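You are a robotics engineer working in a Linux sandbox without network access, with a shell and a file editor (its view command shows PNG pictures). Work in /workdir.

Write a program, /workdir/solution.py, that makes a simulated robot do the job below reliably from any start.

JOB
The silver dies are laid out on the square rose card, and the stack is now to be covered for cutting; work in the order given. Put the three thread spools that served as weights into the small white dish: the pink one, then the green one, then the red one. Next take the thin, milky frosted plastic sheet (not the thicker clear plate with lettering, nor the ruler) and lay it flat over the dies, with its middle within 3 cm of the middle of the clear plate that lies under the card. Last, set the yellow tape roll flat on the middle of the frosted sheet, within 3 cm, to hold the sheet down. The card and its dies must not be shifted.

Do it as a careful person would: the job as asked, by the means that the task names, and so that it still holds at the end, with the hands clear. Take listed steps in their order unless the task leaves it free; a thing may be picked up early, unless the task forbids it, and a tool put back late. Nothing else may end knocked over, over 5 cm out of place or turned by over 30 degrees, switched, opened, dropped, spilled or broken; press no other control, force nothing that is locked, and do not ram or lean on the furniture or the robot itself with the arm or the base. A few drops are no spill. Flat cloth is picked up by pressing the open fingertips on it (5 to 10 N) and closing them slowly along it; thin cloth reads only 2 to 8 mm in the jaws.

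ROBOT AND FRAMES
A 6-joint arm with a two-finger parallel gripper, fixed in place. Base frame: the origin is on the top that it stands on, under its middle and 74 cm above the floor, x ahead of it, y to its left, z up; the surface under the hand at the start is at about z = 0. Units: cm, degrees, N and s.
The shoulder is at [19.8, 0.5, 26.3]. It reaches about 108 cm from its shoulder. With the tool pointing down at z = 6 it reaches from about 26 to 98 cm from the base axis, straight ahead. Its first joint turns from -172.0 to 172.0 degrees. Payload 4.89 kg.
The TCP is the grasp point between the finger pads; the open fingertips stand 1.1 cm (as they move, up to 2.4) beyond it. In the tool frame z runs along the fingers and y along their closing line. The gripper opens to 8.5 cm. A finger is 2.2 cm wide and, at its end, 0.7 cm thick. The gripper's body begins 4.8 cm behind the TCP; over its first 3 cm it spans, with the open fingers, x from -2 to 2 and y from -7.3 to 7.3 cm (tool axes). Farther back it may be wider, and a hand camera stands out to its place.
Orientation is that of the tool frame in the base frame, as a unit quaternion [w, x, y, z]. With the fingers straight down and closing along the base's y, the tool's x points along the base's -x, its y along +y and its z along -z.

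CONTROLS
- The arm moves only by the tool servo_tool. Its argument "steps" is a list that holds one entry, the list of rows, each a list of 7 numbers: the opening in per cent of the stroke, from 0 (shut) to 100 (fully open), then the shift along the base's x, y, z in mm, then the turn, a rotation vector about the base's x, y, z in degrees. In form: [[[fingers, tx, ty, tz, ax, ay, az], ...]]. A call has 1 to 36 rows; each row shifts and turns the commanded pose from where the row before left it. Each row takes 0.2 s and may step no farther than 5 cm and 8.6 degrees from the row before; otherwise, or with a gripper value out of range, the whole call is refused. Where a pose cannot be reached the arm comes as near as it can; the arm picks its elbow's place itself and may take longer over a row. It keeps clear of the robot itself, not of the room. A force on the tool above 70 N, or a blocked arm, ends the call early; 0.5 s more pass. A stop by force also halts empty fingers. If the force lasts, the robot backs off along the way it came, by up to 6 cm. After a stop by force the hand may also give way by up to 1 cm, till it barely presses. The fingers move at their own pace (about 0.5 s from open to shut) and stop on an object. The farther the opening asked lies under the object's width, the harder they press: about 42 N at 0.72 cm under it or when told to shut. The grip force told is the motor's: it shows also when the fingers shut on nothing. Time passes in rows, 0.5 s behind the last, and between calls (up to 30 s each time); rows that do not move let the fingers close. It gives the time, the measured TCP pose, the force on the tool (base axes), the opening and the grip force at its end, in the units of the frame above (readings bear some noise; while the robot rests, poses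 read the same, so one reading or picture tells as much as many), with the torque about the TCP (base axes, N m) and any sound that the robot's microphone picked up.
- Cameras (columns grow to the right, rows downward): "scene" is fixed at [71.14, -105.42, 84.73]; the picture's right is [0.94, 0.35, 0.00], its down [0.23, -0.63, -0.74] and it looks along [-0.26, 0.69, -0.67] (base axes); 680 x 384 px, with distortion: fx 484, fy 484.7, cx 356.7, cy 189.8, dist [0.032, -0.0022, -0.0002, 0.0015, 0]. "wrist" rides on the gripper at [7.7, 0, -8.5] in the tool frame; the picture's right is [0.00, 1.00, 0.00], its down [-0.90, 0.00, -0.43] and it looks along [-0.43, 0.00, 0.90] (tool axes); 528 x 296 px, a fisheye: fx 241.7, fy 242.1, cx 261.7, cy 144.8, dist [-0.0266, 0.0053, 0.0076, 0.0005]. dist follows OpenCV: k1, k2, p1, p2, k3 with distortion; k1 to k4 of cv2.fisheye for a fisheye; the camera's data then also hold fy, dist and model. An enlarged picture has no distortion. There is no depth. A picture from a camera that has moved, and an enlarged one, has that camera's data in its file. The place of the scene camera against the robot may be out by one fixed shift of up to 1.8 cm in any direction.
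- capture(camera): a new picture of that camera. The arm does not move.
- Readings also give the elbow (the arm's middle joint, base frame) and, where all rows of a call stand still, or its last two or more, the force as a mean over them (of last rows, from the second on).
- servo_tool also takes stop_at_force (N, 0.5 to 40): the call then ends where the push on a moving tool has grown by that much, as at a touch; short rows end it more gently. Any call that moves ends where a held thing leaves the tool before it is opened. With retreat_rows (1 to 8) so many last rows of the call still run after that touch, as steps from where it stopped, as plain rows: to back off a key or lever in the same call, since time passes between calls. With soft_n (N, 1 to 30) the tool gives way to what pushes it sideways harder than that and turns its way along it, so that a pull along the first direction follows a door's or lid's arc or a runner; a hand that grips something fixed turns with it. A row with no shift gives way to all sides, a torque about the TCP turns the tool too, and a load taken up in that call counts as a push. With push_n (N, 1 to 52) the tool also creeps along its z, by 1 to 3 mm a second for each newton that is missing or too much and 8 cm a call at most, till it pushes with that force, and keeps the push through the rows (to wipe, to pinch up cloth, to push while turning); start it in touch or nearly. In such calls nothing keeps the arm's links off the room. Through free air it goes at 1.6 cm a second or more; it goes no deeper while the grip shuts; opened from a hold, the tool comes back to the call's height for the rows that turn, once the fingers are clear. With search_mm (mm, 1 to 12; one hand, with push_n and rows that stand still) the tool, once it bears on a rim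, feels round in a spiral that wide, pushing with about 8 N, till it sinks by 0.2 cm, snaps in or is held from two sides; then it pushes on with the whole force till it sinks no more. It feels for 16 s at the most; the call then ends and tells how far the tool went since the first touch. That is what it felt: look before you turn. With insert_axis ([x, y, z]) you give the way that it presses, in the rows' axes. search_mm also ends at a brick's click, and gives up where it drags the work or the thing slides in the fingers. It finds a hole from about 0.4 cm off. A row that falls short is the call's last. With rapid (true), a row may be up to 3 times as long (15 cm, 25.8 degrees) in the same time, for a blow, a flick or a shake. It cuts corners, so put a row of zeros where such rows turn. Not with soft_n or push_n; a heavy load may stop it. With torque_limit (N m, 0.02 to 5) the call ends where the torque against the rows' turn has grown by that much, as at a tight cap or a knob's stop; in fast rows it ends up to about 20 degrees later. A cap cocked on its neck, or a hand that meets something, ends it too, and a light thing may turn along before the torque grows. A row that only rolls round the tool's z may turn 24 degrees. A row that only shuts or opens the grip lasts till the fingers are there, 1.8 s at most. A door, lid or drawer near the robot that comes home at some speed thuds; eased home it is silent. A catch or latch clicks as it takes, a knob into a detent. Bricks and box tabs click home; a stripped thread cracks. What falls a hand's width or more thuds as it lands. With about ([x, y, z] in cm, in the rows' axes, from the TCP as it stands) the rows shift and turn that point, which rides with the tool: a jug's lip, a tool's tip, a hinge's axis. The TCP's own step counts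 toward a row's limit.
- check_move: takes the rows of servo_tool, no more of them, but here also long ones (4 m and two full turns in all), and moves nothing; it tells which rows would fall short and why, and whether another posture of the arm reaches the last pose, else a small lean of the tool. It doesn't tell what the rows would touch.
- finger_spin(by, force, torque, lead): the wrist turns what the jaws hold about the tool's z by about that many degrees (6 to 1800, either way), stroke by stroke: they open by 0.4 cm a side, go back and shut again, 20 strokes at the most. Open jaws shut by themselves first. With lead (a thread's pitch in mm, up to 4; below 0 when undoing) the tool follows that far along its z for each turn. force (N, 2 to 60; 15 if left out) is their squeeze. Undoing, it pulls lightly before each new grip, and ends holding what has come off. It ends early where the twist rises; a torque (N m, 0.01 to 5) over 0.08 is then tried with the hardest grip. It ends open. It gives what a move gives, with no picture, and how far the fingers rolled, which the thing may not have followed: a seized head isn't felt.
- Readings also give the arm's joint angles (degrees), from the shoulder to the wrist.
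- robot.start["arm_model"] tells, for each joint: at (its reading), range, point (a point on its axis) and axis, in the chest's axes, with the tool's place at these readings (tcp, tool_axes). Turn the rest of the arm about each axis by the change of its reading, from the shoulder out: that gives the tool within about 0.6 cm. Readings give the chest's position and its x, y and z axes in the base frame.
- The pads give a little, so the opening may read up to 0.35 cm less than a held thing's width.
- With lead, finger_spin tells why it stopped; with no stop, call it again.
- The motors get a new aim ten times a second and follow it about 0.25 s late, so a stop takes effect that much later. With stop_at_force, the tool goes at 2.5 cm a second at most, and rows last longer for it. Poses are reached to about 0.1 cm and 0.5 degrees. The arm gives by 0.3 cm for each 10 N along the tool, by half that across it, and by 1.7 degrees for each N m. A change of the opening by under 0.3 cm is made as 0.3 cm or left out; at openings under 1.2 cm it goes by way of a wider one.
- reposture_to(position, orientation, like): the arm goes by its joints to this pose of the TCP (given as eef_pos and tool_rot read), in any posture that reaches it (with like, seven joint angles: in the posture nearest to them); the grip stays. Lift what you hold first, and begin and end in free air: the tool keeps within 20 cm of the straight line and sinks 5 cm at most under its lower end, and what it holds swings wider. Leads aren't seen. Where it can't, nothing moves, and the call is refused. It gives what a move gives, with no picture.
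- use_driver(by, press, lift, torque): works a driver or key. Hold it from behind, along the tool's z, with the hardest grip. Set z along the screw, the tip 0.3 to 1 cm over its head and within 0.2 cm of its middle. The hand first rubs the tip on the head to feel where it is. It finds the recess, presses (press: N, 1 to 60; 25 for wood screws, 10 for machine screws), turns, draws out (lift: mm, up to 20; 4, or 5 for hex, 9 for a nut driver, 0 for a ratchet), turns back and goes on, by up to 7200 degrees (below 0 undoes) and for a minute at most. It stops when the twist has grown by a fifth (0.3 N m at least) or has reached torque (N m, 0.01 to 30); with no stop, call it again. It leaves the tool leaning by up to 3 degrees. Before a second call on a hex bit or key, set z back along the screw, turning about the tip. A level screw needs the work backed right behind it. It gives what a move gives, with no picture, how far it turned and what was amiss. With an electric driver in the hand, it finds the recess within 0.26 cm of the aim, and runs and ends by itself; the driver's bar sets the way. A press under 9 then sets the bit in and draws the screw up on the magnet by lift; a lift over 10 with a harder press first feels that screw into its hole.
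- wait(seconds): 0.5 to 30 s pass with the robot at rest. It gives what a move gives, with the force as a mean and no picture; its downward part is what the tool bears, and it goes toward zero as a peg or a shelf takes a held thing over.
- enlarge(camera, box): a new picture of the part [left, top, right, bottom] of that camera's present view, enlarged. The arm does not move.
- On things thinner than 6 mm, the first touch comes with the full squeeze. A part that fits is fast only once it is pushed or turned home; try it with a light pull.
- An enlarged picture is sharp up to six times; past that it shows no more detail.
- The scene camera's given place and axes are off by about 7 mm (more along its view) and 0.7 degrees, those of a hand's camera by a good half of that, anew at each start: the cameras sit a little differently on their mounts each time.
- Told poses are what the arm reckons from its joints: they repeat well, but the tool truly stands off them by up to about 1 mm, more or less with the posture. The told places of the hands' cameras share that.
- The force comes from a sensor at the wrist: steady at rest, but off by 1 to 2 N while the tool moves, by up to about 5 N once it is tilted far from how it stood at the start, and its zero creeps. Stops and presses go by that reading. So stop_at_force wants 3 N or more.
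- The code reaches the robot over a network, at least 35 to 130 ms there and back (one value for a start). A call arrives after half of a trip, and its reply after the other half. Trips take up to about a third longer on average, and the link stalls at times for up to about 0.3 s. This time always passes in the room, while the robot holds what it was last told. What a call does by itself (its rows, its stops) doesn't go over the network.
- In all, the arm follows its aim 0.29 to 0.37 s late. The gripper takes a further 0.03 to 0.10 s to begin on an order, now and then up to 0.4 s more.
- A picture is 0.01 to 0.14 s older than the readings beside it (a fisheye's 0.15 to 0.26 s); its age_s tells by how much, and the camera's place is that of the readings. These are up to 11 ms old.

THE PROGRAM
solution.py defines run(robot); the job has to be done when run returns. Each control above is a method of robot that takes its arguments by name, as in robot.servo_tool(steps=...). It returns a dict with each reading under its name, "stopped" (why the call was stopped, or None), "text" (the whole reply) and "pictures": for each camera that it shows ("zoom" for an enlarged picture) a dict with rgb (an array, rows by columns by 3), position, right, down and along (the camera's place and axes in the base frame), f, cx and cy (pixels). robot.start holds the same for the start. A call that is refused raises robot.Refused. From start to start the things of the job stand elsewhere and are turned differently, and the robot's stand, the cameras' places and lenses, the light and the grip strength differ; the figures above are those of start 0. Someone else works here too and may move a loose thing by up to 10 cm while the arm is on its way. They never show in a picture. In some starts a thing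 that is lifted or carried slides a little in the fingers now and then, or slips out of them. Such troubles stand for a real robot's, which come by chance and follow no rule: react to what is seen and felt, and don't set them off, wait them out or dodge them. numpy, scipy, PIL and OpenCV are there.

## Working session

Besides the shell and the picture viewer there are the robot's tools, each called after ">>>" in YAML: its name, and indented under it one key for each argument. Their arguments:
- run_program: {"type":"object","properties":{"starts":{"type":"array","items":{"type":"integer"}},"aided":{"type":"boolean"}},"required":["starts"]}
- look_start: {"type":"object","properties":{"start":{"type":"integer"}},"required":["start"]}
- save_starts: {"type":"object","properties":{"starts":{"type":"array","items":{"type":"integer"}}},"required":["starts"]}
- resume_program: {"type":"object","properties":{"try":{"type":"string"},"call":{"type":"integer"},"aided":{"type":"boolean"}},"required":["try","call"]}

Start 0 reads:
time_s: 0.0
eef_pos: [21.47, -54.48, 25.37]
tool_rot: [0.0, 0.0, 1.0, 0.0]
wrist_force: [0.0, 0.0, 0.0]
torque: [0.0, 0.0, 0.0]
finger_gap: 8.52
grasp_force: 0.0
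joint angles: [-87.8, 13.9, 0.0, 103.4, 117.3, 90.0, -87.8]
elbow: [7.11, -10.21, 67.6]
chest position: [-0.01, -0.0, 26.3]
chest axes: [[1.0, 0.0, 0.0], [0.0, 1.0, 0.0], [0.0, 0.0, 1.0]]
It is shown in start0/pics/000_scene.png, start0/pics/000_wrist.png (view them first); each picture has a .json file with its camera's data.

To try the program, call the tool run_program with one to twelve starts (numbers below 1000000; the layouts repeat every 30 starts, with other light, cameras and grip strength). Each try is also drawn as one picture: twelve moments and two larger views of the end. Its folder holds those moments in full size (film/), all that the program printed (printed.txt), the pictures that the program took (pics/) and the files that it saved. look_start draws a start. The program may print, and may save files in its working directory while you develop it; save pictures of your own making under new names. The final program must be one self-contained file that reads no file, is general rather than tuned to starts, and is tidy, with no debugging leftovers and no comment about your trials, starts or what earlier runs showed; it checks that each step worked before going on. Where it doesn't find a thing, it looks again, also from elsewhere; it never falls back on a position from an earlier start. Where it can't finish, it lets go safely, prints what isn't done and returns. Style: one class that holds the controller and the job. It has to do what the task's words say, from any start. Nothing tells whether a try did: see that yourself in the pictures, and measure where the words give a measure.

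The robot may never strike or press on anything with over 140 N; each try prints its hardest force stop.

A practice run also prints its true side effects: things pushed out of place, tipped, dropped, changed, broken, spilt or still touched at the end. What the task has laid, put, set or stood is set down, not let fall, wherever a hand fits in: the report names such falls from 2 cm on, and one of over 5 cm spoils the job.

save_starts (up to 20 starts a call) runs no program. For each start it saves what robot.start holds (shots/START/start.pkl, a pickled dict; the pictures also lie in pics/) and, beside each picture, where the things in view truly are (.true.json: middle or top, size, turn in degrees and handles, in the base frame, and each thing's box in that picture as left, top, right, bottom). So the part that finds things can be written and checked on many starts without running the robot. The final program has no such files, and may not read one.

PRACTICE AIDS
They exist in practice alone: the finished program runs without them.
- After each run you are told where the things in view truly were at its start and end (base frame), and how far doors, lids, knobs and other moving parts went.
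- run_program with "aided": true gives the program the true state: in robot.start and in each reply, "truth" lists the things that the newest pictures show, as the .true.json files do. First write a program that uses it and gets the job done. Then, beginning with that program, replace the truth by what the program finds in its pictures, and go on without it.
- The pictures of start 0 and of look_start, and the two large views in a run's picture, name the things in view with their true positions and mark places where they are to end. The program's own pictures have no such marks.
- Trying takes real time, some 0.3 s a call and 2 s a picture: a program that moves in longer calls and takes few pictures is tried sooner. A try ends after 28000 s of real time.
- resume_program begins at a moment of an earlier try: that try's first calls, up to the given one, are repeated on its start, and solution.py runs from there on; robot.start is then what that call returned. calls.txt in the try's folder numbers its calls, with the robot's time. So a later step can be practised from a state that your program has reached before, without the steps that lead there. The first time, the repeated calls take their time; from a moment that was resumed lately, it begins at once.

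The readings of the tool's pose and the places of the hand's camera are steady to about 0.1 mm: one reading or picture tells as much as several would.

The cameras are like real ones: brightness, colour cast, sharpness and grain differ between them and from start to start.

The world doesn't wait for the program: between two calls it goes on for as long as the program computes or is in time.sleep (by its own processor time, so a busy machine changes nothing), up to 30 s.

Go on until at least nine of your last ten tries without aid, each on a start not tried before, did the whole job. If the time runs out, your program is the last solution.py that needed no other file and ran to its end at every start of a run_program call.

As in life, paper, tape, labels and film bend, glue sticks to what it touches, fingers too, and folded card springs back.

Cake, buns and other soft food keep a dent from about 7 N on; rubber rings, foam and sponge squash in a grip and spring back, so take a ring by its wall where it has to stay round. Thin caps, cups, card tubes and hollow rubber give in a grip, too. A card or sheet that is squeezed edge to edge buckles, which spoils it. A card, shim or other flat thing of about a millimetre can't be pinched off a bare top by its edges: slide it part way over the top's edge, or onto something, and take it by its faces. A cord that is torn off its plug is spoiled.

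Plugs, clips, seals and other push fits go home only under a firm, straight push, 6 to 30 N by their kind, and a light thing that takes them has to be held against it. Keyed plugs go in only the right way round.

```bash
cd /workdir; ls -laR . | head -50; cat start0/pics/*.json; nproc; free -g; python3 -c "import cv2, numpy, scipy; print(cv2.__version__, numpy.__version__, scipy.__version__)"; pip list 2>/dev/null
```

```text
.:
total 16
drwxr-xr-x  4 agent agent 4096 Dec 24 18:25 .
drwxr-xr-x 22 root  root  4096 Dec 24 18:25 ..
drwxr-xr-x  2 agent agent 4096 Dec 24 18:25 pics
drwxr-xr-x  3 agent agent 4096 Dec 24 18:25 start0

./pics:
total 8
drwxr-xr-x 2 agent agent 4096 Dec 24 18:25 .
drwxr-xr-x 4 agent agent 4096 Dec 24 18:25 ..

./start0:
total 12
drwxr-xr-x 3 agent agent 4096 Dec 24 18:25 .
drwxr-xr-x 4 agent agent 4096 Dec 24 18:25 ..
drwxr-xr-x 2 agent agent 4096 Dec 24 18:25 pics

./start0/pics:
total 556
drwxr-xr-x 2 agent agent   4096 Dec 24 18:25 .
drwxr-xr-x 3 agent agent   4096 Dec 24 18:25 ..
-rw-r--r-- 1 agent agent    273 Jan  1  1970 000_scene.json
-rw-r--r-- 1 agent agent 347924 Jan  1  1970 000_scene.png
-rw-r--r-- 1 agent agent    269 Jan  1  1970 000_wrist.json
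-rw-r--r-- 1 agent agent 203924 Jan  1  1970 000_wrist.png
{"position": [71.14, -105.42, 84.73], "right": [0.9376, 0.3476, 0.0], "down": [0.2342, -0.6316, -0.7391], "along": [-0.2569, 0.693, -0.6736], "f": 484.0, "cx": 356.7, "cy": 189.8, "fy": 484.7, "dist": [0.032, -0.0022, -0.0002, 0.0015, 0], "model": "radial", "age_s": 0.112}{"position": [13.72, -54.53, 33.8], "right": [-0.0011, 1.0, -0.0002], "down": [0.9027, 0.0011, 0.4302], "along": [0.4302, 0.0002, -0.9027], "f": 241.7, "cx": 261.7, "cy": 144.8, "fy": 242.1, "dist": [-0.0266, 0.0053, 0.0076, 0.0005], "model": "fisheye", "age_s": 0.159}2
               total        used        free      shared  buff/cache   available
Mem:               3           0           3           0           0           3
Swap:              0           0           0
4.12.0 2.3.5 1.16.1
```

View /workdir/start0/pics/000_scene.png

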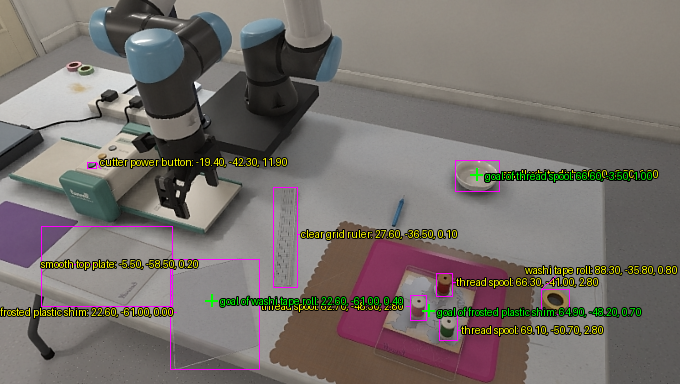

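View /workdir/start0/pics/000_wrist.png

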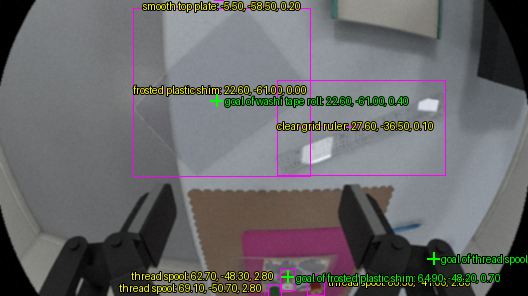

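>>> save_starts:
  starts: [0,1,2,3,4,5,6,7,8,9,10,11,12,13,14,15,16,17,18,19]

```text
shots/0: start.pkl, pics/000_scene.true.json, pics/000_wrist.true.json
shots/1: start.pkl, pics/000_scene.true.json, pics/000_wrist.true.json
shots/2: start.pkl, pics/000_scene.true.json, pics/000_wrist.true.json
shots/3: start.pkl, pics/000_scene.true.json, pics/000_wrist.true.json
shots/4: start.pkl, pics/000_scene.true.json, pics/000_wrist.true.json
shots/5: start.pkl, pics/000_scene.true.json, pics/000_wrist.true.json
shots/6: start.pkl, pics/000_scene.true.json, pics/000_wrist.true.json
shots/7: start.pkl, pics/000_scene.true.json, pics/000_wrist.true.json
shots/8: start.pkl, pics/000_scene.true.json, pics/000_wrist.true.json
shots/9: start.pkl, pics/000_scene.true.json, pics/000_wrist.true.json
shots/10: start.pkl, pics/000_scene.true.json, pics/000_wrist.true.json
shots/11: start.pkl, pics/000_scene.true.json, pics/000_wrist.true.json
shots/12: start.pkl, pics/000_scene.true.json, pics/000_wrist.true.json
shots/13: start.pkl, pics/000_scene.true.json, pics/000_wrist.true.json
shots/14: start.pkl, pics/000_scene.true.json, pics/000_wrist.true.json
shots/15: start.pkl, pics/000_scene.true.json, pics/000_wrist.true.json
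shots/16: start.pkl, pics/000_scene.true.json, pics/000_wrist.true.json
shots/17: start.pkl, pics/000_scene.true.json, pics/000_wrist.true.json
shots/18: start.pkl, pics/000_scene.true.json, pics/000_wrist.true.json
shots/19: start.pkl, pics/000_scene.true.json, pics/000_wrist.true.json
```

```bash
cd /workdir; ls -R shots/0; cat shots/0/pics/000_scene.true.json; echo; cat shots/0/pics/000_wrist.true.json; python3 -c "
import pickle
d=pickle.load(open('shots/0/start.pkl','rb'))
for k,v in d.items():
    if k=='pictures':
        for c,p in v.items():
            print(c,{a:(b.shape if a=='rgb' else b) for a,b in p.items()})
    else: print(k,repr(v))
"
```

```text
shots/0:
pics
start.pkl

shots/0/pics:
000_scene.json
000_scene.png
000_scene.true.json
000_wrist.json
000_wrist.png
000_wrist.true.json
{"time_s": 0.0, "things": [{"name": "thread spool", "centre": [62.7, -48.3, 2.8], "size": [2.8, 2.8, 4.3], "yaw": 0.0, "tilt": 0, "foot_top_z": [0.7, 5.0], "box": [410, 295, 426, 320]}, {"name": "small white dish", "centre": [66.6, -3.5, 1.8], "size": [11.0, 10.7, 3.6], "yaw": -75.0, "tilt": 0, "foot_top_z": [0.0, 3.7], "box": [455, 160, 499, 191]}, {"name": "thread spool", "centre": [69.1, -50.7, 2.8], "size": [2.8, 2.8, 4.3], "yaw": 0.0, "tilt": 0, "foot_top_z": [0.7, 5.0], "box": [439, 315, 457, 340]}, {"name": "thread spool", "centre": [66.3, -41.0, 2.8], "size": [2.8, 2.8, 4.3], "yaw": 0.0, "tilt": 0, "foot_top_z": [0.7, 5.0], "box": [436, 273, 452, 296]}, {"name": "frosted plastic shim", "centre": [22.6, -61.0, 0.0], "size": [15.5, 22.9, 0.1], "yaw": 38.0, "tilt": 0, "foot_top_z": [0.0, 0.1], "box": [170, 259, 259, 369]}, {"name": "stack of plate, topper and dies", "top": [64.9, -48.2, 0.7], "size": [16.0, 23.4], "yaw": -1.0}, {"name": "washi tape roll", "centre": [88.3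, -35.8, 0.8], "size": [4.9, 4.7, 1.5], "yaw": 122.0, "tilt": 0, "foot_top_z": [0.0, 1.5], "box": [541, 289, 569, 314]}, {"name": "clear grid ruler", "centre": [27.6, -36.5, 0.1], "size": [31.8, 3.8, 0.2], "yaw": 113.0, "tilt": 0, "foot_top_z": [0.0, 0.3], "box": [273, 187, 297, 287]}, {"name": "smooth top plate", "centre": [-5.5, -58.5, 0.2], "size": [15.5, 22.9, 0.3], "yaw": 89.0, "tilt": 0, "foot_top_z": [0.0, 0.3], "box": [41, 226, 172, 306]}, {"name": "cutter power button", "centre": [-19.4, -42.3, 11.9], "handles": [[-19.4, -42.3, 12.2]], "moves": "slides", "axis": [0.0, 0.0, -1.0], "now": -0.0, "shut_open": [0.0, 0.2], "box": [87, 162, 96, 168]}]}
{"time_s": 0.0, "things": [{"name": "thread spool", "centre": [62.7, -48.3, 2.8], "size": [2.8, 2.8, 4.3], "yaw": 0.0, "tilt": 0, "foot_top_z": [0.7, 5.0], "box": [280, 269, 295, 290]}, {"name": "small white dish", "centre": [66.6, -3.5, 1.8], "size": [11.0, 10.7, 3.6], "yaw": -75.0, "tilt": 0, "foot_top_z": [0.0, 3.7]}, {"name": "thread spool", "centre": [69.1, -50.7, 2.8], "size": [2.8, 2.8, 4.3], "yaw": 0.0, "tilt": 0, "foot_top_z": [0.7, 5.0], "box": [268, 284, 281, 302]}, {"name": "thread spool", "centre": [66.3, -41.0, 2.8], "size": [2.8, 2.8, 4.3], "yaw": 0.0, "tilt": 0, "foot_top_z": [0.7, 5.0], "box": [307, 275, 324, 295]}, {"name": "frosted plastic shim", "centre": [22.6, -61.0, 0.0], "size": [15.5, 22.9, 0.1], "yaw": 38.0, "tilt": 0, "foot_top_z": [0.0, 0.1], "box": [133, 8, 310, 176]}, {"name": "stack of plate, topper and dies", "top": [64.9, -48.2, 0.7], "size": [16.0, 23.4], "yaw": -1.0}, {"name": "washi tape roll", "centre": [88.3, -35.8, 0.8], "size": [4.9, 4.7, 1.5], "yaw": 122.0, "tilt": 0, "foot_top_z": [0.0, 1.5]}, {"name": "clear grid ruler", "centre": [27.6, -36.5, 0.1], "size": [31.8, 3.8, 0.2], "yaw":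 113.0, "tilt": 0, "foot_top_z": [0.0, 0.3], "box": [277, 80, 445, 175]}, {"name": "smooth top plate", "centre": [-5.5, -58.5, 0.2], "size": [15.5, 22.9, 0.3], "yaw": 89.0, "tilt": 0, "foot_top_z": [0.0, 0.3], "box": [143, -127, 304, -4]}, {"name": "cutter power button", "centre": [-19.4, -42.3, 11.9], "handles": [[-19.4, -42.3, 12.2]], "moves": "slides", "axis": [0.0, 0.0, -1.0], "now": -0.0, "shut_open": [0.0, 0.2]}]}stopped None
text 'time_s: 0.0\neef_pos: [21.47, -54.48, 25.37]\ntool_rot: [0.0, 0.0, 1.0, 0.0]\nwrist_force: [0.0, 0.0, 0.0]\ntorque: [0.0, 0.0, 0.0]\nfinger_gap: 8.52\ngrasp_force: 0.0\njoint angles: [-87.8, 13.9, 0.0, 103.4, 117.3, 90.0, -87.8]\nelbow: [7.11, -10.21, 67.6]\nchest position: [-0.01, -0.0, 26.3]\nchest axes: [[1.0, 0.0, 0.0], [0.0, 1.0, 0.0], [0.0, 0.0, 1.0]]'
time_s 0.0
eef_pos [21.47, -54.48, 25.37]
tool_rot [0.0, 0.0, 1.0, 0.0]
wrist_force [0.0, 0.0, 0.0]
torque [0.0, 0.0, 0.0]
finger_gap 8.52
grasp_force 0.0
joint angles [-87.8, 13.9, 0.0, 103.4, 117.3, 90.0, -87.8]
elbow [7.11, -10.21, 67.6]
chest position [-0.01, -0.0, 26.3]
chest axes [[1.0, 0.0, 0.0], [0.0, 1.0, 0.0], [0.0, 0.0, 1.0]]
scene {'position': array([  71.14, -105.42,   84.73]), 'right': array([0.9376, 0.3476, 0.    ]), 'down': array([ 0.2342, -0.6316, -0.7391]), 'along': array([-0.2569,  0.693 , -0.6736]), 'f': 484.0, 'cx': 356.7, 'cy': 189.8, 'fy': 484.7, 'dist': array([ 0.032 , -0.0022, -0.0002,  0.0015,  0.    ]), 'model': 'radial', 'age_s': 0.112, 'rgb': (384, 680, 3)}
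wrist {'position': array([ 13.72, -54.53,  33.8 ]), 'right': array([-1.1e-03,  1.0e+00, -2.0e-04]), 'down': array([0.9027, 0.0011, 0.4302]), 'along': array([ 4.302e-01,  2.000e-04, -9.027e-01]), 'f': 241.7, 'cx': 261.7, 'cy': 144.8, 'fy': 242.1, 'dist': array([-0.0266,  0.0053,  0.0076,  0.0005]), 'model': 'fisheye', 'age_s': 0.159, 'rgb': (296, 528, 3)}
arm_model {'at': [-87.81, 13.89, 0.0, 103.4, 117.32, 90.03, -87.81], 'range': [[-170.0, 170.0], [-95.0, 112.0], [0.0, 0.0], [2.0, 164.0], [-66.0, 273.0], [-170.0, 170.0], [-175.0, 175.0]], 'point': [[6.0, 0.0, 0.0], [19.79, 0.53, 0.0], [19.79, 0.53, 0.0], [7.09, -10.17, 41.26], [8.42, -44.98, 23.28], [21.11, -44.49, 23.28], [21.49, -54.49, 13.29]], 'axis': [[0.0, 0.0, 1.0], [0.9993, 0.0382, 0.0], [0.0, 0.0, 0.0], [0.9993, 0.0382, 0.0], [-0.9993, -0.0382, 0.0], [-0.0382, 0.9993, -0.0004], [-0.0005, -0.0005, -1.0]], 'slides': [False, False, False, False, False, False, False], 'tcp': [21.48, -54.5, -0.92], 'tool_axes': [[-1.0, 0.0, 0.0005], [0.0, 1.0, -0.0005], [-0.0005, -0.0005, -1.0]]}
```

>>> save_starts:
  starts: [20,21,22,23,24,25,26,27,28,29,30,31,32,33,34,35,36,37,38,39]

```text
shots/20: start.pkl, pics/000_scene.true.json, pics/000_wrist.true.json
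shots/21: start.pkl, pics/000_scene.true.json, pics/000_wrist.true.json
shots/22: start.pkl, pics/000_scene.true.json, pics/000_wrist.true.json
shots/23: start.pkl, pics/000_scene.true.json, pics/000_wrist.true.json
shots/24: start.pkl, pics/000_scene.true.json, pics/000_wrist.true.json
shots/25: start.pkl, pics/000_scene.true.json, pics/000_wrist.true.json
shots/26: start.pkl, pics/000_scene.true.json, pics/000_wrist.true.json
shots/27: start.pkl, pics/000_scene.true.json, pics/000_wrist.true.json
shots/28: start.pkl, pics/000_scene.true.json, pics/000_wrist.true.json
shots/29: start.pkl, pics/000_scene.true.json, pics/000_wrist.true.json
shots/30: start.pkl, pics/000_scene.true.json, pics/000_wrist.true.json
shots/31: start.pkl, pics/000_scene.true.json, pics/000_wrist.true.json
shots/32: start.pkl, pics/000_scene.true.json, pics/000_wrist.true.json
shots/33: start.pkl, pics/000_scene.true.json, pics/000_wrist.true.json
shots/34: start.pkl, pics/000_scene.true.json, pics/000_wrist.true.json
shots/35: start.pkl, pics/000_scene.true.json, pics/000_wrist.true.json
shots/36: start.pkl, pics/000_scene.true.json, pics/000_wrist.true.json
shots/37: start.pkl, pics/000_scene.true.json, pics/000_wrist.true.json
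shots/38: start.pkl, pics/000_scene.true.json, pics/000_wrist.true.json
shots/39: start.pkl, pics/000_scene.true.json, pics/000_wrist.true.json
```

```bash
cd /workdir; cat > tab.py <<'E'
import json,pickle,glob,sys
for s in range(0,40):
    try: d=pickle.load(open(f'shots/{s}/start.pkl','rb'))
    except: continue
    t=json.load(open(f'shots/{s}/pics/000_scene.true.json'))['things']
    print(s,'eef',d['eef_pos'],d['tool_rot'],'cam',d['pictures']['scene']['position'],d['pictures']['scene']['f'],d['pictures']['wrist']['f'])
    for x in t:
        print('    ',x['name'],x.get('centre',x.get('top')),x.get('size'),x.get('yaw'),x.get('box'))
E
python3 tab.py | head -230
```

```text
0 eef [21.47, -54.48, 25.37] [0.0, 0.0, 1.0, 0.0] cam [  71.14 -105.42   84.73] 484.0 241.7
     thread spool [62.7, -48.3, 2.8] [2.8, 2.8, 4.3] 0.0 [410, 295, 426, 320]
     small white dish [66.6, -3.5, 1.8] [11.0, 10.7, 3.6] -75.0 [455, 160, 499, 191]
     thread spool [69.1, -50.7, 2.8] [2.8, 2.8, 4.3] 0.0 [439, 315, 457, 340]
     thread spool [66.3, -41.0, 2.8] [2.8, 2.8, 4.3] 0.0 [436, 273, 452, 296]
     frosted plastic shim [22.6, -61.0, 0.0] [15.5, 22.9, 0.1] 38.0 [170, 259, 259, 369]
     stack of plate, topper and dies [64.9, -48.2, 0.7] [16.0, 23.4] -1.0 None
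     washi tape roll [88.3, -35.8, 0.8] [4.9, 4.7, 1.5] 122.0 [541, 289, 569, 314]
     clear grid ruler [27.6, -36.5, 0.1] [31.8, 3.8, 0.2] 113.0 [273, 187, 297, 287]
     smooth top plate [-5.5, -58.5, 0.2] [15.5, 22.9, 0.3] 89.0 [41, 226, 172, 306]
     cutter power button [-19.4, -42.3, 11.9] None None [87, 162, 96, 168]
1 eef [26.68, -34.77, 30.52] [0.0, 0.0, 1.0, 0.001] cam [99.87 17.34 76.43] 399.4 241.7
     thread spool [67.7, -48.3, 2.8] [2.8, 2.8, 4.3] 0.0 [312, 179, 324, 198]
     small white dish [86.0, -21.0, 1.8] [11.0, 10.7, 3.6] 7.0 [276, 279, 333, 331]
     thread spool [74.1, -50.7, 2.8] [2.8, 2.8, 4.3] 0.0 [285, 183, 298, 202]
     thread spool [71.3, -41.0, 2.8] [2.8, 2.8, 4.3] 0.0 [314, 202, 326, 222]
     frosted plastic shim [27.6, -61.0, 0.0] [15.5, 22.9, 0.1] 38.0 [368, 104, 449, 146]
     stack of plate, topper and dies [69.9, -48.2, 0.7] [16.0, 23.4] -1.0 None
     washi tape roll [93.5, -35.9, 0.8] [4.9, 4.7, 1.5] 18.0 [230, 263, 255, 286]
     clear grid ruler [32.6, -36.5, 0.1] [31.8, 3.8, 0.2] 113.0 [397, 149, 507, 201]
     blue ball stylus [55.8, -20.6, 0.5] [1.1, 11.5, 1.0] 3.0 [405, 230, 441, 265]
2 eef [48.6, 7.06, 35.6] [0.0, 0.001, 1.0, 0.0] cam [ 62.09 -94.19  98.95] 470.3 241.7
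     thread spool [62.7, -48.3, 2.8] [2.8, 2.8, 4.3] 0.0 [405, 267, 420, 286]
     small white dish [83.2, -10.5, 1.8] [11.0, 10.7, 3.6] -50.0 [493, 144, 538, 180]
     thread spool [69.1, -50.7, 2.8] [2.8, 2.8, 4.3] 0.0 [432, 283, 448, 303]
     thread spool [66.3, -41.0, 2.8] [2.8, 2.8, 4.3] 0.0 [426, 242, 441, 261]
     frosted plastic shim [22.6, -61.0, 0.0] [15.5, 22.9, 0.1] 38.0 [176, 243, 273, 359]
     stack of plate, topper and dies [64.9, -48.2, 0.7] [16.0, 23.4] -1.0 None
     washi tape roll [91.7, -42.4, 0.8] [4.9, 4.7, 1.5] 105.0 [533, 272, 558, 296]
3 eef [7.69, -45.35, 29.05] [0.0, 0.001, 1.0, 0.0] cam [ 91.28 -97.67  85.54] 432.1 241.7
     thread spool [57.7, -48.3, 2.8] [2.8, 2.8, 4.3] 0.0 [369, 251, 382, 272]
     small white dish [60.5, -4.6, 1.8] [11.0, 10.7, 3.6] 157.0 [459, 155, 499, 185]
     thread spool [64.1, -50.7, 2.8] [2.8, 2.8, 4.3] 0.0 [385, 274, 399, 294]
     thread spool [61.3, -41.0, 2.8] [2.8, 2.8, 4.3] 0.0 [400, 240, 413, 260]
     frosted plastic shim [17.6, -61.0, 0.0] [15.5, 22.9, 0.1] 38.0 [180, 186, 261, 254]
     stack of plate, topper and dies [59.9, -48.2, 0.7] [16.0, 23.4] -1.0 None
     washi tape roll [90.6, -46.5, 0.8] [4.9, 4.7, 1.5] -21.0 [497, 337, 524, 364]
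     clear grid ruler [22.6, -36.5, 0.1] [31.8, 3.8, 0.2] 113.0 [274, 142, 328, 217]
     cutter power button [-24.4, -42.3, 11.9] None None [175, 87, 180, 91]
     smooth top plate [-10.5, -58.5, 0.2] [15.5, 22.9, 0.3] 89.0 [123, 136, 214, 197]
     cutter pause button [-24.4, -38.8, 11.9] None None [184, 83, 190, 87]
     die cutting machine [-23.0, -36.5, 6.1] [58.0, 25.2, 12.2] 0.0 [129, 64, 285, 162]
4 eef [21.03, -42.59, 35.64] [0.0, 0.0, 1.0, 0.0] cam [137.5  -11.84  71.59] 400.2 241.7
     thread spool [67.7, -48.3, 2.8] [2.8, 2.8, 4.3] 0.0 [249, 212, 263, 232]
     small white dish [75.9, -3.9, 1.8] [11.0, 10.7, 3.6] -111.0 [410, 245, 461, 286]
     thread spool [74.1, -50.7, 2.8] [2.8, 2.8, 4.3] 0.0 [230, 229, 245, 250]
     thread spool [71.3, -41.0, 2.8] [2.8, 2.8, 4.3] 0.0 [273, 225, 287, 245]
     frosted plastic shim [27.6, -61.0, 0.0] [15.5, 22.9, 0.1] 38.0 [222, 128, 302, 167]
     stack of plate, topper and dies [69.9, -48.2, 0.7] [16.0, 23.4] -1.0 None
     washi tape roll [97.0, -40.2, 0.8] [4.9, 4.7, 1.5] -1.0 [234, 320, 260, 348]
     clear grid ruler [32.6, -36.5, 0.1] [31.8, 3.8, 0.2] 113.0 [280, 149, 378, 170]
     cutter power button [-14.4, -42.3, 11.9] None None None
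     cutter pause button [-14.4, -38.8, 11.9] None None None
     cutter reverse button [-14.4, -35.2, 11.9] None None None
     smooth top plate [-0.5, -58.5, 0.2] [15.5, 22.9, 0.3] 89.0 [262, 95, 317, 124]
5 eef [49.84, -9.69, 34.0] [0.0, 0.0, 1.0, 0.0] cam [115.54 -60.61  92.14] 395.7 241.7
     thread spool [62.7, -48.3, 2.8] [2.8, 2.8, 4.3] 0.0 [329, 221, 340, 239]
     small white dish [64.0, -5.5, 1.8] [11.0, 10.7, 3.6] 114.0 [462, 171, 503, 206]
     thread spool [69.1, -50.7, 2.8] [2.8, 2.8, 4.3] 0.0 [327, 245, 338, 263]
     thread spool [66.3, -41.0, 2.8] [2.8, 2.8, 4.3] 0.0 [360, 225, 371, 242]
     frosted plastic shim [22.6, -61.0, 0.0] [15.5, 22.9, 0.1] 38.0 [214, 114, 298, 177]
     stack of plate, topper and dies [64.9, -48.2, 0.7] [16.0, 23.4] -1.0 None
     washi tape roll [93.5, -41.4, 0.8] [4.9, 4.7, 1.5] 31.0 [396, 326, 418, 351]
     blue ball stylus [50.8, -20.6, 0.5] [1.1, 11.5, 1.0] 3.0 [393, 167, 429, 182]
6 eef [35.52, -42.37, 32.46] [0.0, 0.0, 1.0, -0.001] cam [  46.23 -116.94   78.85] 437.7 241.7
     thread spool [62.7, -48.3, 2.8] [2.8, 2.8, 4.3] 0.0 [424, 221, 438, 243]
     small white dish [75.2, -17.4, 1.8] [11.0, 10.7, 3.6] 87.0 [443, 137, 483, 165]
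     thread spool [69.1, -50.7, 2.8] [2.8, 2.8, 4.3] 0.0 [453, 230, 469, 251]
     thread spool [66.3, -41.0, 2.8] [2.8, 2.8, 4.3] 0.0 [435, 200, 449, 220]
     frosted plastic shim [22.6, -61.0, 0.0] [15.5, 22.9, 0.1] 38.0 [190, 237, 306, 347]
     stack of plate, topper and dies [64.9, -48.2, 0.7] [16.0, 23.4] -1.0 None
     washi tape roll [93.0, -34.7, 0.8] [4.9, 4.7, 1.5] 11.0 [532, 190, 555, 207]
     clear grid ruler [27.6, -36.5, 0.1] [31.8, 3.8, 0.2] 113.0 [263, 167, 311, 252]
     double rose die [60.7, -42.2, 0.6] [5.8, 6.8, 0.1] -2.0 [406, 210, 430, 230]
     blue ball stylus [50.8, -20.6, 0.5] [1.1, 11.5, 1.0] 3.0 [372, 152, 378, 178]
     brown non-stick liner [61.6, -47.6, 0.0] [46.0, 39.4, 0.0] 0.0 [320, 182, 550, 314]
     rose spray die [62.9, -48.0, 0.6] [10.6, 10.6, 0.1] -2.0 [408, 222, 453, 255]
     pink silicone mat [63.7, -44.2, 0.1] [31.0, 27.7, 0.2] 0.0 [366, 188, 509, 275]
     pink rose topper card [64.9, -46.1, 0.6] [15.2, 15.2, 0.0] -2.0 [404, 208, 476, 259]
     scored cutting plate [64.9, -48.2, 0.4] [15.5, 22.9, 0.3] -1.0 [403, 204, 481, 281]
     single rose die [66.4, -41.0, 0.6] [4.2, 4.0, 0.1] -2.0 [432, 212, 450, 222]
7 eef [31.13, -41.73, 29.62] [0.0, 0.0, 1.0, 0.0] cam [119.77 -70.94  81.63] 407.4 241.7
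     thread spool [62.7, -48.3, 2.8] [2.8, 2.8, 4.3] 0.0 [343, 211, 355, 230]
     small white dish [69.7, -13.8, 1.8] [11.0, 10.7, 3.6] 105.0 [462, 179, 507, 214]
     thread spool [69.1, -50.7, 2.8] [2.8, 2.8, 4.3] 0.0 [345, 233, 357, 253]
     thread spool [66.3, -41.0, 2.8] [2.8, 2.8, 4.3] 0.0 [377, 211, 389, 230]
     frosted plastic shim [22.6, -61.0, 0.0] [15.5, 22.9, 0.1] 38.0 [213, 117, 300, 177]
     stack of plate, topper and dies [64.9, -48.2, 0.7] [16.0, 23.4] -1.0 None
     washi tape roll [94.4, -45.0, 0.8] [4.9, 4.7, 1.5] 79.0 [415, 320, 441, 347]
     clear grid ruler [27.6, -36.5, 0.1] [31.8, 3.8, 0.2] 113.0 [297, 108, 377, 162]
     blue ball stylus [50.8, -20.6, 0.5] [1.1, 11.5, 1.0] 3.0 [404, 157, 439, 172]
     double rose die [60.7, -42.2, 0.6] [5.8, 6.8, 0.1] -2.0 [354, 204, 382, 220]
     brown non-stick liner [61.6, -47.6, 0.0] [46.0, 39.4, 0.0] 0.0 [251, 148, 468, 334]
     rose spray die [62.9, -48.0, 0.6] [10.6, 10.6, 0.1] -2.0 [326, 212, 377, 241]
     pink silicone mat [63.7, -44.2, 0.1] [31.0, 27.7, 0.2] 0.0 [296, 172, 443, 294]
     pink rose topper card [64.9, -46.1, 0.6] [15.2, 15.2, 0.0] -2.0 [322, 200, 402, 264]
8 eef [19.13, -46.09, 35.3] [0.0, 0.0, 1.0, 0.0] cam [107.65   3.36  81.29] 406.7 241.7
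     thread spool [57.7, -48.3, 2.8] [2.8, 2.8, 4.3] 0.0 [297, 201, 310, 220]
     small white dish [67.7, -16.1, 1.8] [11.0, 10.7, 3.6] 147.0 [363, 282, 416, 331]
     thread spool [64.1, -50.7, 2.8] [2.8, 2.8, 4.3] 0.0 [272, 212, 286, 231]
     thread spool [61.3, -41.0, 2.8] [2.8, 2.8, 4.3] 0.0 [310, 223, 323, 243]
     frosted plastic shim [17.6, -61.0, 0.0] [15.5, 22.9, 0.1] 38.0 [320, 113, 392, 143]
     stack of plate, topper and dies [59.9, -48.2, 0.7] [16.0, 23.4] -1.0 None
     washi tape roll [85.3, -52.1, 0.8] [4.9, 4.7, 1.5] -38.0 [198, 272, 222, 295]
     clear grid ruler [22.6, -36.5, 0.1] [31.8, 3.8, 0.2] 113.0 [358, 152, 466, 176]
9 eef [22.19, -40.88, 28.06] [0.0, 0.0, 1.0, 0.0] cam [134.87  56.34  89.84] 529.9 241.7
     thread spool [62.7, -48.3, 2.8] [2.8, 2.8, 4.3] 0.0 [291, 157, 302, 175]
     small white dish [77.2, 3.8, 1.8] [11.0, 10.7, 3.6] 131.0 [366, 270, 417, 312]
     thread spool [69.1, -50.7, 2.8] [2.8, 2.8, 4.3] 0.0 [267, 163, 278, 180]
     thread spool [66.3, -41.0, 2.8] [2.8, 2.8, 4.3] 0.0 [297, 173, 307, 191]
     frosted plastic shim [22.6, -61.0, 0.0] [15.5, 22.9, 0.1] 38.0 [329, 99, 400, 125]
     stack of plate, topper and dies [64.9, -48.2, 0.7] [16.0, 23.4] -1.0 None
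     washi tape roll [93.1, -37.7, 0.8] [4.9, 4.7, 1.5] -61.0 [215, 230, 236, 248]
     clear grid ruler [27.6, -36.5, 0.1] [31.8, 3.8, 0.2] 113.0 [360, 131, 459, 158]
     smooth top plate [-5.5, -58.5, 0.2] [15.5, 22.9, 0.3] 89.0 [389, 73, 459, 105]
     blue ball stylus [50.8, -20.6, 0.5] [1.1, 11.5, 1.0] 3.0 [378, 187, 410, 207]
10 eef [59.43, -2.14, 33.0] [0.0, 0.0, 1.0, 0.0] cam [123.47   5.53  71.91] 366.5 241.7
     thread spool [62.7, -48.3, 2.8] [2.8, 2.8, 4.3] 0.0 [295, 166, 305, 183]
     small white dish [84.6, -8.9, 1.8] [11.0, 10.7, 3.6] 67.0 [360, 272, 413, 321]
     thread spool [69.1, -50.7, 2.8] [2.8, 2.8, 4.3] 0.0 [273, 176, 286, 193]
     thread spool [66.3, -41.0, 2.8] [2.8, 2.8, 4.3] 0.0 [308, 182, 319, 200]
     frosted plastic shim [22.6, -61.0, 0.0] [15.5, 22.9, 0.1] 38.0 [308, 98, 372, 123]
     stack of plate, topper and dies [64.9, -48.2, 0.7] [16.0, 23.4] -1.0 None
     washi tape roll [90.9, -51.5, 0.8] [4.9, 4.7, 1.5] -39.0 [209, 231, 231, 250]
     blue ball stylus [50.8, -20.6, 0.5] [1.1, 11.5, 1.0] 3.0 [386, 183, 424, 198]
11 eef [52.34, -2.69, 30.39] [0.0, -0.001, 1.0, 0.0] cam [-14.73 -93.02  77.53] 311.6 241.7
     thread spool [57.7, -48.3, 2.8] [2.8, 2.8, 4.3] 0.0 [418, 170, 427, 184]
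     small white dish [76.8, -9.5, 1.8] [11.0, 10.7, 3.6] -31.0 [368, 108, 393, 124]
     thread spool [64.1, -50.7, 2.8] [2.8, 2.8, 4.3] 0.0 [435, 165, 445, 179]
     thread spool [61.3, -41.0, 2.8] [2.8, 2.8, 4.3] 0.0 [408, 157, 417, 170]
     frosted plastic shim [17.6, -61.0, 0.0] [15.5, 22.9, 0.1] 38.0 [321, 246, 410, 307]
     stack of plate, topper and dies [59.9, -48.2, 0.7] [16.0, 23.4] -1.0 None
     washi tape roll [90.3, -43.7, 0.8] [4.9, 4.7, 1.5] 152.0 [456, 134, 469, 144]
     blue ball stylus [45.8, -20.6, 0.5] [1.1, 11.5, 1.0] 3.0 [335, 155, 357, 169]
12 eef [19.23, -61.7, 29.96] [-0.001, 0.0, 1.0, 0.0] cam [74.41 45.8  66.89] 501.9 241.7
     thread spool [62.7, -48.3, 2.8] [2.8, 2.8, 4.3] 0.0 [313, 166, 327, 187]
     small white dish [88.2, -14.1, 1.8] [11.0, 10.7, 3.6] -4.0 [158, 281, 229, 339]
     thread spool [69.1, -50.7, 2.8] [2.8, 2.8, 4.3] 0.0 [283, 163, 297, 185]
     thread spool [66.3, -41.0, 2.8] [2.8, 2.8, 4.3] 0.0 [301, 186, 315, 209]
     frosted plastic shim [22.6, -61.0, 0.0] [15.5, 22.9, 0.1] 38.0 [412, 118, 518, 170]
     stack of plate, topper and dies [64.9, -48.2, 0.7] [16.0, 23.4] -1.0 None
     washi tape roll [94.5, -34.4, 0.8] [4.9, 4.7, 1.5] -178.0 [154, 231, 182, 254]
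     smooth top plate [-5.5, -58.5, 0.2] [15.5, 22.9, 0.3] 89.0 [515, 119, 619, 155]
     clear grid ruler [27.6, -36.5, 0.1] [31.8, 3.8, 0.2] 113.0 [431, 165, 550, 241]
13 eef [60.72, 9.76, 26.82] [0.0, 0.0, 1.0, 0.0] cam [ 16.62 -96.47  91.21] 316.0 241.7
     thread spool [62.7, -48.3, 2.8] [2.8, 2.8, 4.3] 0.0 [424, 190, 435, 204]
     small white dish [69.1, -4.3, 1.8] [11.0, 10.7, 3.6] -125.0 [376, 102, 403, 122]
     thread spool [69.1, -50.7, 2.8] [2.8, 2.8, 4.3] 0.0 [444, 189, 455, 203]
     thread spool [66.3, -41.0, 2.8] [2.8, 2.8, 4.3] 0.0 [422, 171, 433, 184]
     frosted plastic shim [22.6, -61.0, 0.0] [15.5, 22.9, 0.1] 38.0 [283, 240, 377, 322]
     stack of plate, topper and dies [64.9, -48.2, 0.7] [16.0, 23.4] -1.0 None
     washi tape roll [88.4, -37.7, 0.8] [4.9, 4.7, 1.5] 91.0 [466, 151, 481, 163]
     blue ball stylus [50.8, -20.6, 0.5] [1.1, 11.5, 1.0] 3.0 [358, 145, 372, 166]
14 eef [19.51, -59.72, 29.74] [0.0, 0.0, 1.0, 0.0] cam [ 97.79 -77.03  92.94] 498.3 241.7
     thread spool [57.7, -48.3, 2.8] [2.8, 2.8, 4.3] 0.0 [326, 260, 341, 283]
     small white dish [72.7, -1.0, 1.8] [11.0, 10.7, 3.6] -121.0 [516, 178, 567, 219]
     thread spool [64.1, -50.7, 2.8] [2.8, 2.8, 4.3] 0.0 [337, 290, 352, 313]
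     thread spool [61.3, -41.0, 2.8] [2.8, 2.8, 4.3] 0.0 [366, 253, 380, 274]
     frosted plastic shim [17.6, -61.0, 0.0] [15.5, 22.9, 0.1] 38.0 [131, 151, 234, 238]
     stack of plate, topper and dies [59.9, -48.2, 0.7] [16.0, 23.4] -1.0 None
     washi tape roll [85.3, -35.0, 0.8] [4.9, 4.7, 1.5] 144.0 [466, 323, 494, 352]
     clear grid ruler [22.6, -36.5, 0.1] [31.8, 3.8, 0.2] 113.0 [240, 113, 322, 202]
     smooth top plate [-10.5, -58.5, 0.2] [15.5, 22.9, 0.3] 89.0 [97, 88, 189, 160]
15 eef [47.7, -21.33, 31.41] [-0.001, -0.001, 1.0, 0.0] cam [  32.25 -106.8    87.75] 375.7 241.7
     thread spool [67.7, -48.3, 2.8] [2.8, 2.8, 4.3] 0.0 [424, 197, 436, 214]
     small white dish [92.6, -20.5, 1.8] [11.0, 10.7, 3.6] 99.0 [455, 115, 489, 140]
     thread spool [74.1, -50.7, 2.8] [2.8, 2.8, 4.3] 0.0 [449, 200, 462, 216]
     thread spool [71.3, -41.0, 2.8] [2.8, 2.8, 4.3] 0.0 [427, 176, 439, 192]
     frosted plastic shim [27.6, -61.0, 0.0] [15.5, 22.9, 0.1] 38.0 [239, 237, 348, 336]
     stack of plate, topper and dies [69.9, -48.2, 0.7] [16.0, 23.4] -1.0 None
     washi tape roll [93.3, -41.6, 0.8] [4.9, 4.7, 1.5] 156.0 [492, 170, 511, 185]
     blue ball stylus [55.8, -20.6, 0.5] [1.1, 11.5, 1.0] 3.0 [359, 139, 371, 164]
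     clear grid ruler [32.6, -36.5, 0.1] [31.8, 3.8, 0.2] 113.0 [269, 167, 336, 244]
     double rose die [65.7, -42.2, 0.6] [5.8, 6.8, 0.1] -2.0 [406, 186, 424, 205]
     single rose die [71.4, -41.0, 0.6] [4.2, 4.0, 0.1] -2.0 [425, 186, 440, 194]
     pink silicone mat [68.7, -44.2, 0.1] [31.0, 27.7, 0.2] 0.0 [366, 159, 495, 250]
16 eef [49.77, 4.49, 34.33] [0.0, 0.0, 1.0, 0.0] cam [  75.34 -101.15   91.44] 440.7 241.7
     thread spool [62.7, -48.3, 2.8] [2.8, 2.8, 4.3] 0.0 [385, 254, 398, 274]
     small white dish [82.4, -9.2, 1.8] [11.0, 10.7, 3.6] 133.0 [490, 157, 533, 191]
     thread spool [69.1, -50.7, 2.8] [2.8, 2.8, 4.3] 0.0 [407, 273, 422, 293]
     thread spool [66.3, -41.0, 2.8] [2.8, 2.8, 4.3] 0.0 [410, 235, 423, 255]
     frosted plastic shim [22.6, -61.0, 0.0] [15.5, 22.9, 0.1] 38.0 [179, 211, 252, 305]
     stack of plate, topper and dies [64.9, -48.2, 0.7] [16.0, 23.4] -1.0 None
     washi tape roll [94.1, -54.5, 0.8] [4.9, 4.7, 1.5] -126.0 [512, 334, 539, 362]
     blue ball stylus [50.8, -20.6, 0.5] [1.1, 11.5, 1.0] 3.0 [377, 159, 391, 189]
17 eef [28.95, -46.67, 31.47] [0.0, 0.0, 1.0, -0.001] cam [112.92 -74.98  81.89] 502.7 241.7
     thread spool [57.7, -48.3, 2.8] [2.8, 2.8, 4.3] 0.0 [302, 249, 318, 274]
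     small white dish [75.5, 2.0, 1.8] [11.0, 10.7, 3.6] -111.0 [530, 193, 584, 234]
     thread spool [64.1, -50.7, 2.8] [2.8, 2.8, 4.3] 0.0 [308, 278, 324, 303]
     thread spool [61.3, -41.0, 2.8] [2.8, 2.8, 4.3] 0.0 [344, 245, 358, 269]
     frosted plastic shim [17.6, -61.0, 0.0] [15.5, 22.9, 0.1] 38.0 [122, 144, 232, 222]
     stack of plate, topper and dies [59.9, -48.2, 0.7] [16.0, 23.4] -1.0 None
     washi tape roll [86.1, -36.2, 0.8] [4.9, 4.7, 1.5] 127.0 [438, 332, 468, 362]
     clear grid ruler [22.6, -36.5, 0.1] [31.8, 3.8, 0.2] 113.0 [234, 120, 324, 195]
     low-tack tape piece [54.1, -40.5, 0.6] [1.9, 2.5, 0.1] 0.0 [328, 236, 341, 244]
     double rose die [55.7, -42.2, 0.6] [5.8, 6.8, 0.1] -2.0 [314, 238, 348, 258]
     brown non-stick liner [56.6, -47.6, 0.0] [46.0, 39.4, 0.0] 0.0 [178, 168, 459, 392]
     rose spray die [57.9, -48.0, 0.6] [10.6, 10.6, 0.1] -2.0 [279, 253, 347, 286]
     pink silicone mat [58.7, -44.2, 0.1] [31.0, 27.7, 0.2] 0.0 [238, 196, 428, 356]
     blue ball stylus [45.8, -20.6, 0.5] [1.1, 11.5, 1.0] 3.0 [368, 172, 406, 194]
     pink rose topper card [59.9, -46.1, 0.6] [15.2, 15.2, 0.0] -2.0 [275, 232, 379, 318]
     scored cutting plate [59.9, -48.2, 0.4] [15.5, 22.9, 0.3] -1.0 [248, 229, 386, 334]
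18 eef [14.94, -60.74, 27.33] [0.0, 0.0, 1.0, 0.0] cam [104.53 -59.45 101.52] 407.8 241.7
     thread spool [62.7, -48.3, 2.8] [2.8, 2.8, 4.3] 0.0 [319, 233, 332, 249]
     small white dish [70.8, -2.1, 1.8] [11.0, 10.7, 3.6] -63.0 [471, 180, 512, 216]
     thread spool [69.1, -50.7, 2.8] [2.8, 2.8, 4.3] 0.0 [321, 258, 333, 274]
     thread spool [66.3, -41.0, 2.8] [2.8, 2.8, 4.3] 0.0 [352, 233, 363, 249]
     frosted plastic shim [22.6, -61.0, 0.0] [15.5, 22.9, 0.1] 38.0 [193, 118, 276, 191]
     stack of plate, topper and dies [64.9, -48.2, 0.7] [16.0, 23.4] -1.0 None
     washi tape roll [93.1, -39.0, 0.8] [4.9, 4.7, 1.5] 136.0 [403, 325, 425, 347]
     smooth top plate [-5.5, -58.5, 0.2] [15.5, 22.9, 0.3] 89.0 [188, 60, 249, 120]
     clear grid ruler [27.6, -36.5, 0.1] [31.8, 3.8, 0.2] 113.0 [275, 104, 354, 172]
     cutter pause button [-19.4, -38.8, 11.9] None None [250, 15, 256, 20]
19 eef [58.93, -2.44, 32.8] [-0.001, -0.001, 1.0, 0.0] cam [102.85 -82.94  88.75] 398.8 241.7
     thread spool [62.7, -48.3, 2.8] [2.8, 2.8, 4.3] 0.0 [368, 221, 380, 240]
     small white dish [69.1, -14.4, 1.8] [11.0, 10.7, 3.6] 149.0 [468, 167, 510, 201]
     thread spool [69.1, -50.7, 2.8] [2.8, 2.8, 4.3] 0.0 [376, 245, 389, 264]
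     thread spool [66.3, -41.0, 2.8] [2.8, 2.8, 4.3] 0.0 [400, 217, 412, 235]
     frosted plastic shim [22.6, -61.0, 0.0] [15.5, 22.9, 0.1] 38.0 [212, 130, 294, 198]
     stack of plate, topper and dies [64.9, -48.2, 0.7] [16.0, 23.4] -1.0 None
     washi tape roll [92.0, -55.4, 0.8] [4.9, 4.7, 1.5] -140.0 [420, 337, 445, 364]
     blue ball stylus [50.8, -20.6, 0.5] [1.1, 11.5, 1.0] 3.0 [409, 150, 438, 170]
20 eef [50.19, -15.17, 25.76] [0.001, 0.0, 1.0, 0.0] cam [ 85.9  -78.41 100.88] 433.1 241.7
     thread spool [62.7, -48.3, 2.8] [2.8, 2.8, 4.3] 0.0 [369, 269, 382, 287]
     small white dish [71.1, -3.0, 1.8] [11.0, 10.7, 3.6] 59.0 [491, 166, 533, 201]
     thread spool [69.1, -50.7, 2.8] [2.8, 2.8, 4.3] 0.0 [382, 295, 395, 313]
     thread spool [66.3, -41.0, 2.8] [2.8, 2.8, 4.3] 0.0 [400, 259, 413, 276]
     frosted plastic shim [22.6, -61.0, 0.0] [15.5, 22.9, 0.1] 38.0 [190, 176, 269, 256]
     stack of plate, topper and dies [64.9, -48.2, 0.7] [16.0, 23.4] -1.0 None
     washi tape roll [89.2, -43.9, 0.8] [4.9, 4.7, 1.5] -124.0 [464, 336, 489, 360]Traceback (most recent call last):
  File "/workdir/tab.py", line 6, in <module>
    print(s,'eef',d['eef_pos'],d['tool_rot'],'cam',d['pictures']['scene']['position'],d['pictures']['scene']['f'],d['pictures']['wrist']['f'])
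    ~~~~~^^^^^^^^^^^^^^^^^^^^^^^^^^^^^^^^^^^^^^^^^^^^^^^^^^^^^^^^^^^^^^^^^^^^^^^^^^^^^^^^^^^^^^^^^^^^^^^^^^^^^^^^^^^^^^^^^^^^^^^^^^^^^^^^^^^^^
BrokenPipeError: [Errno 32] Broken pipe
```

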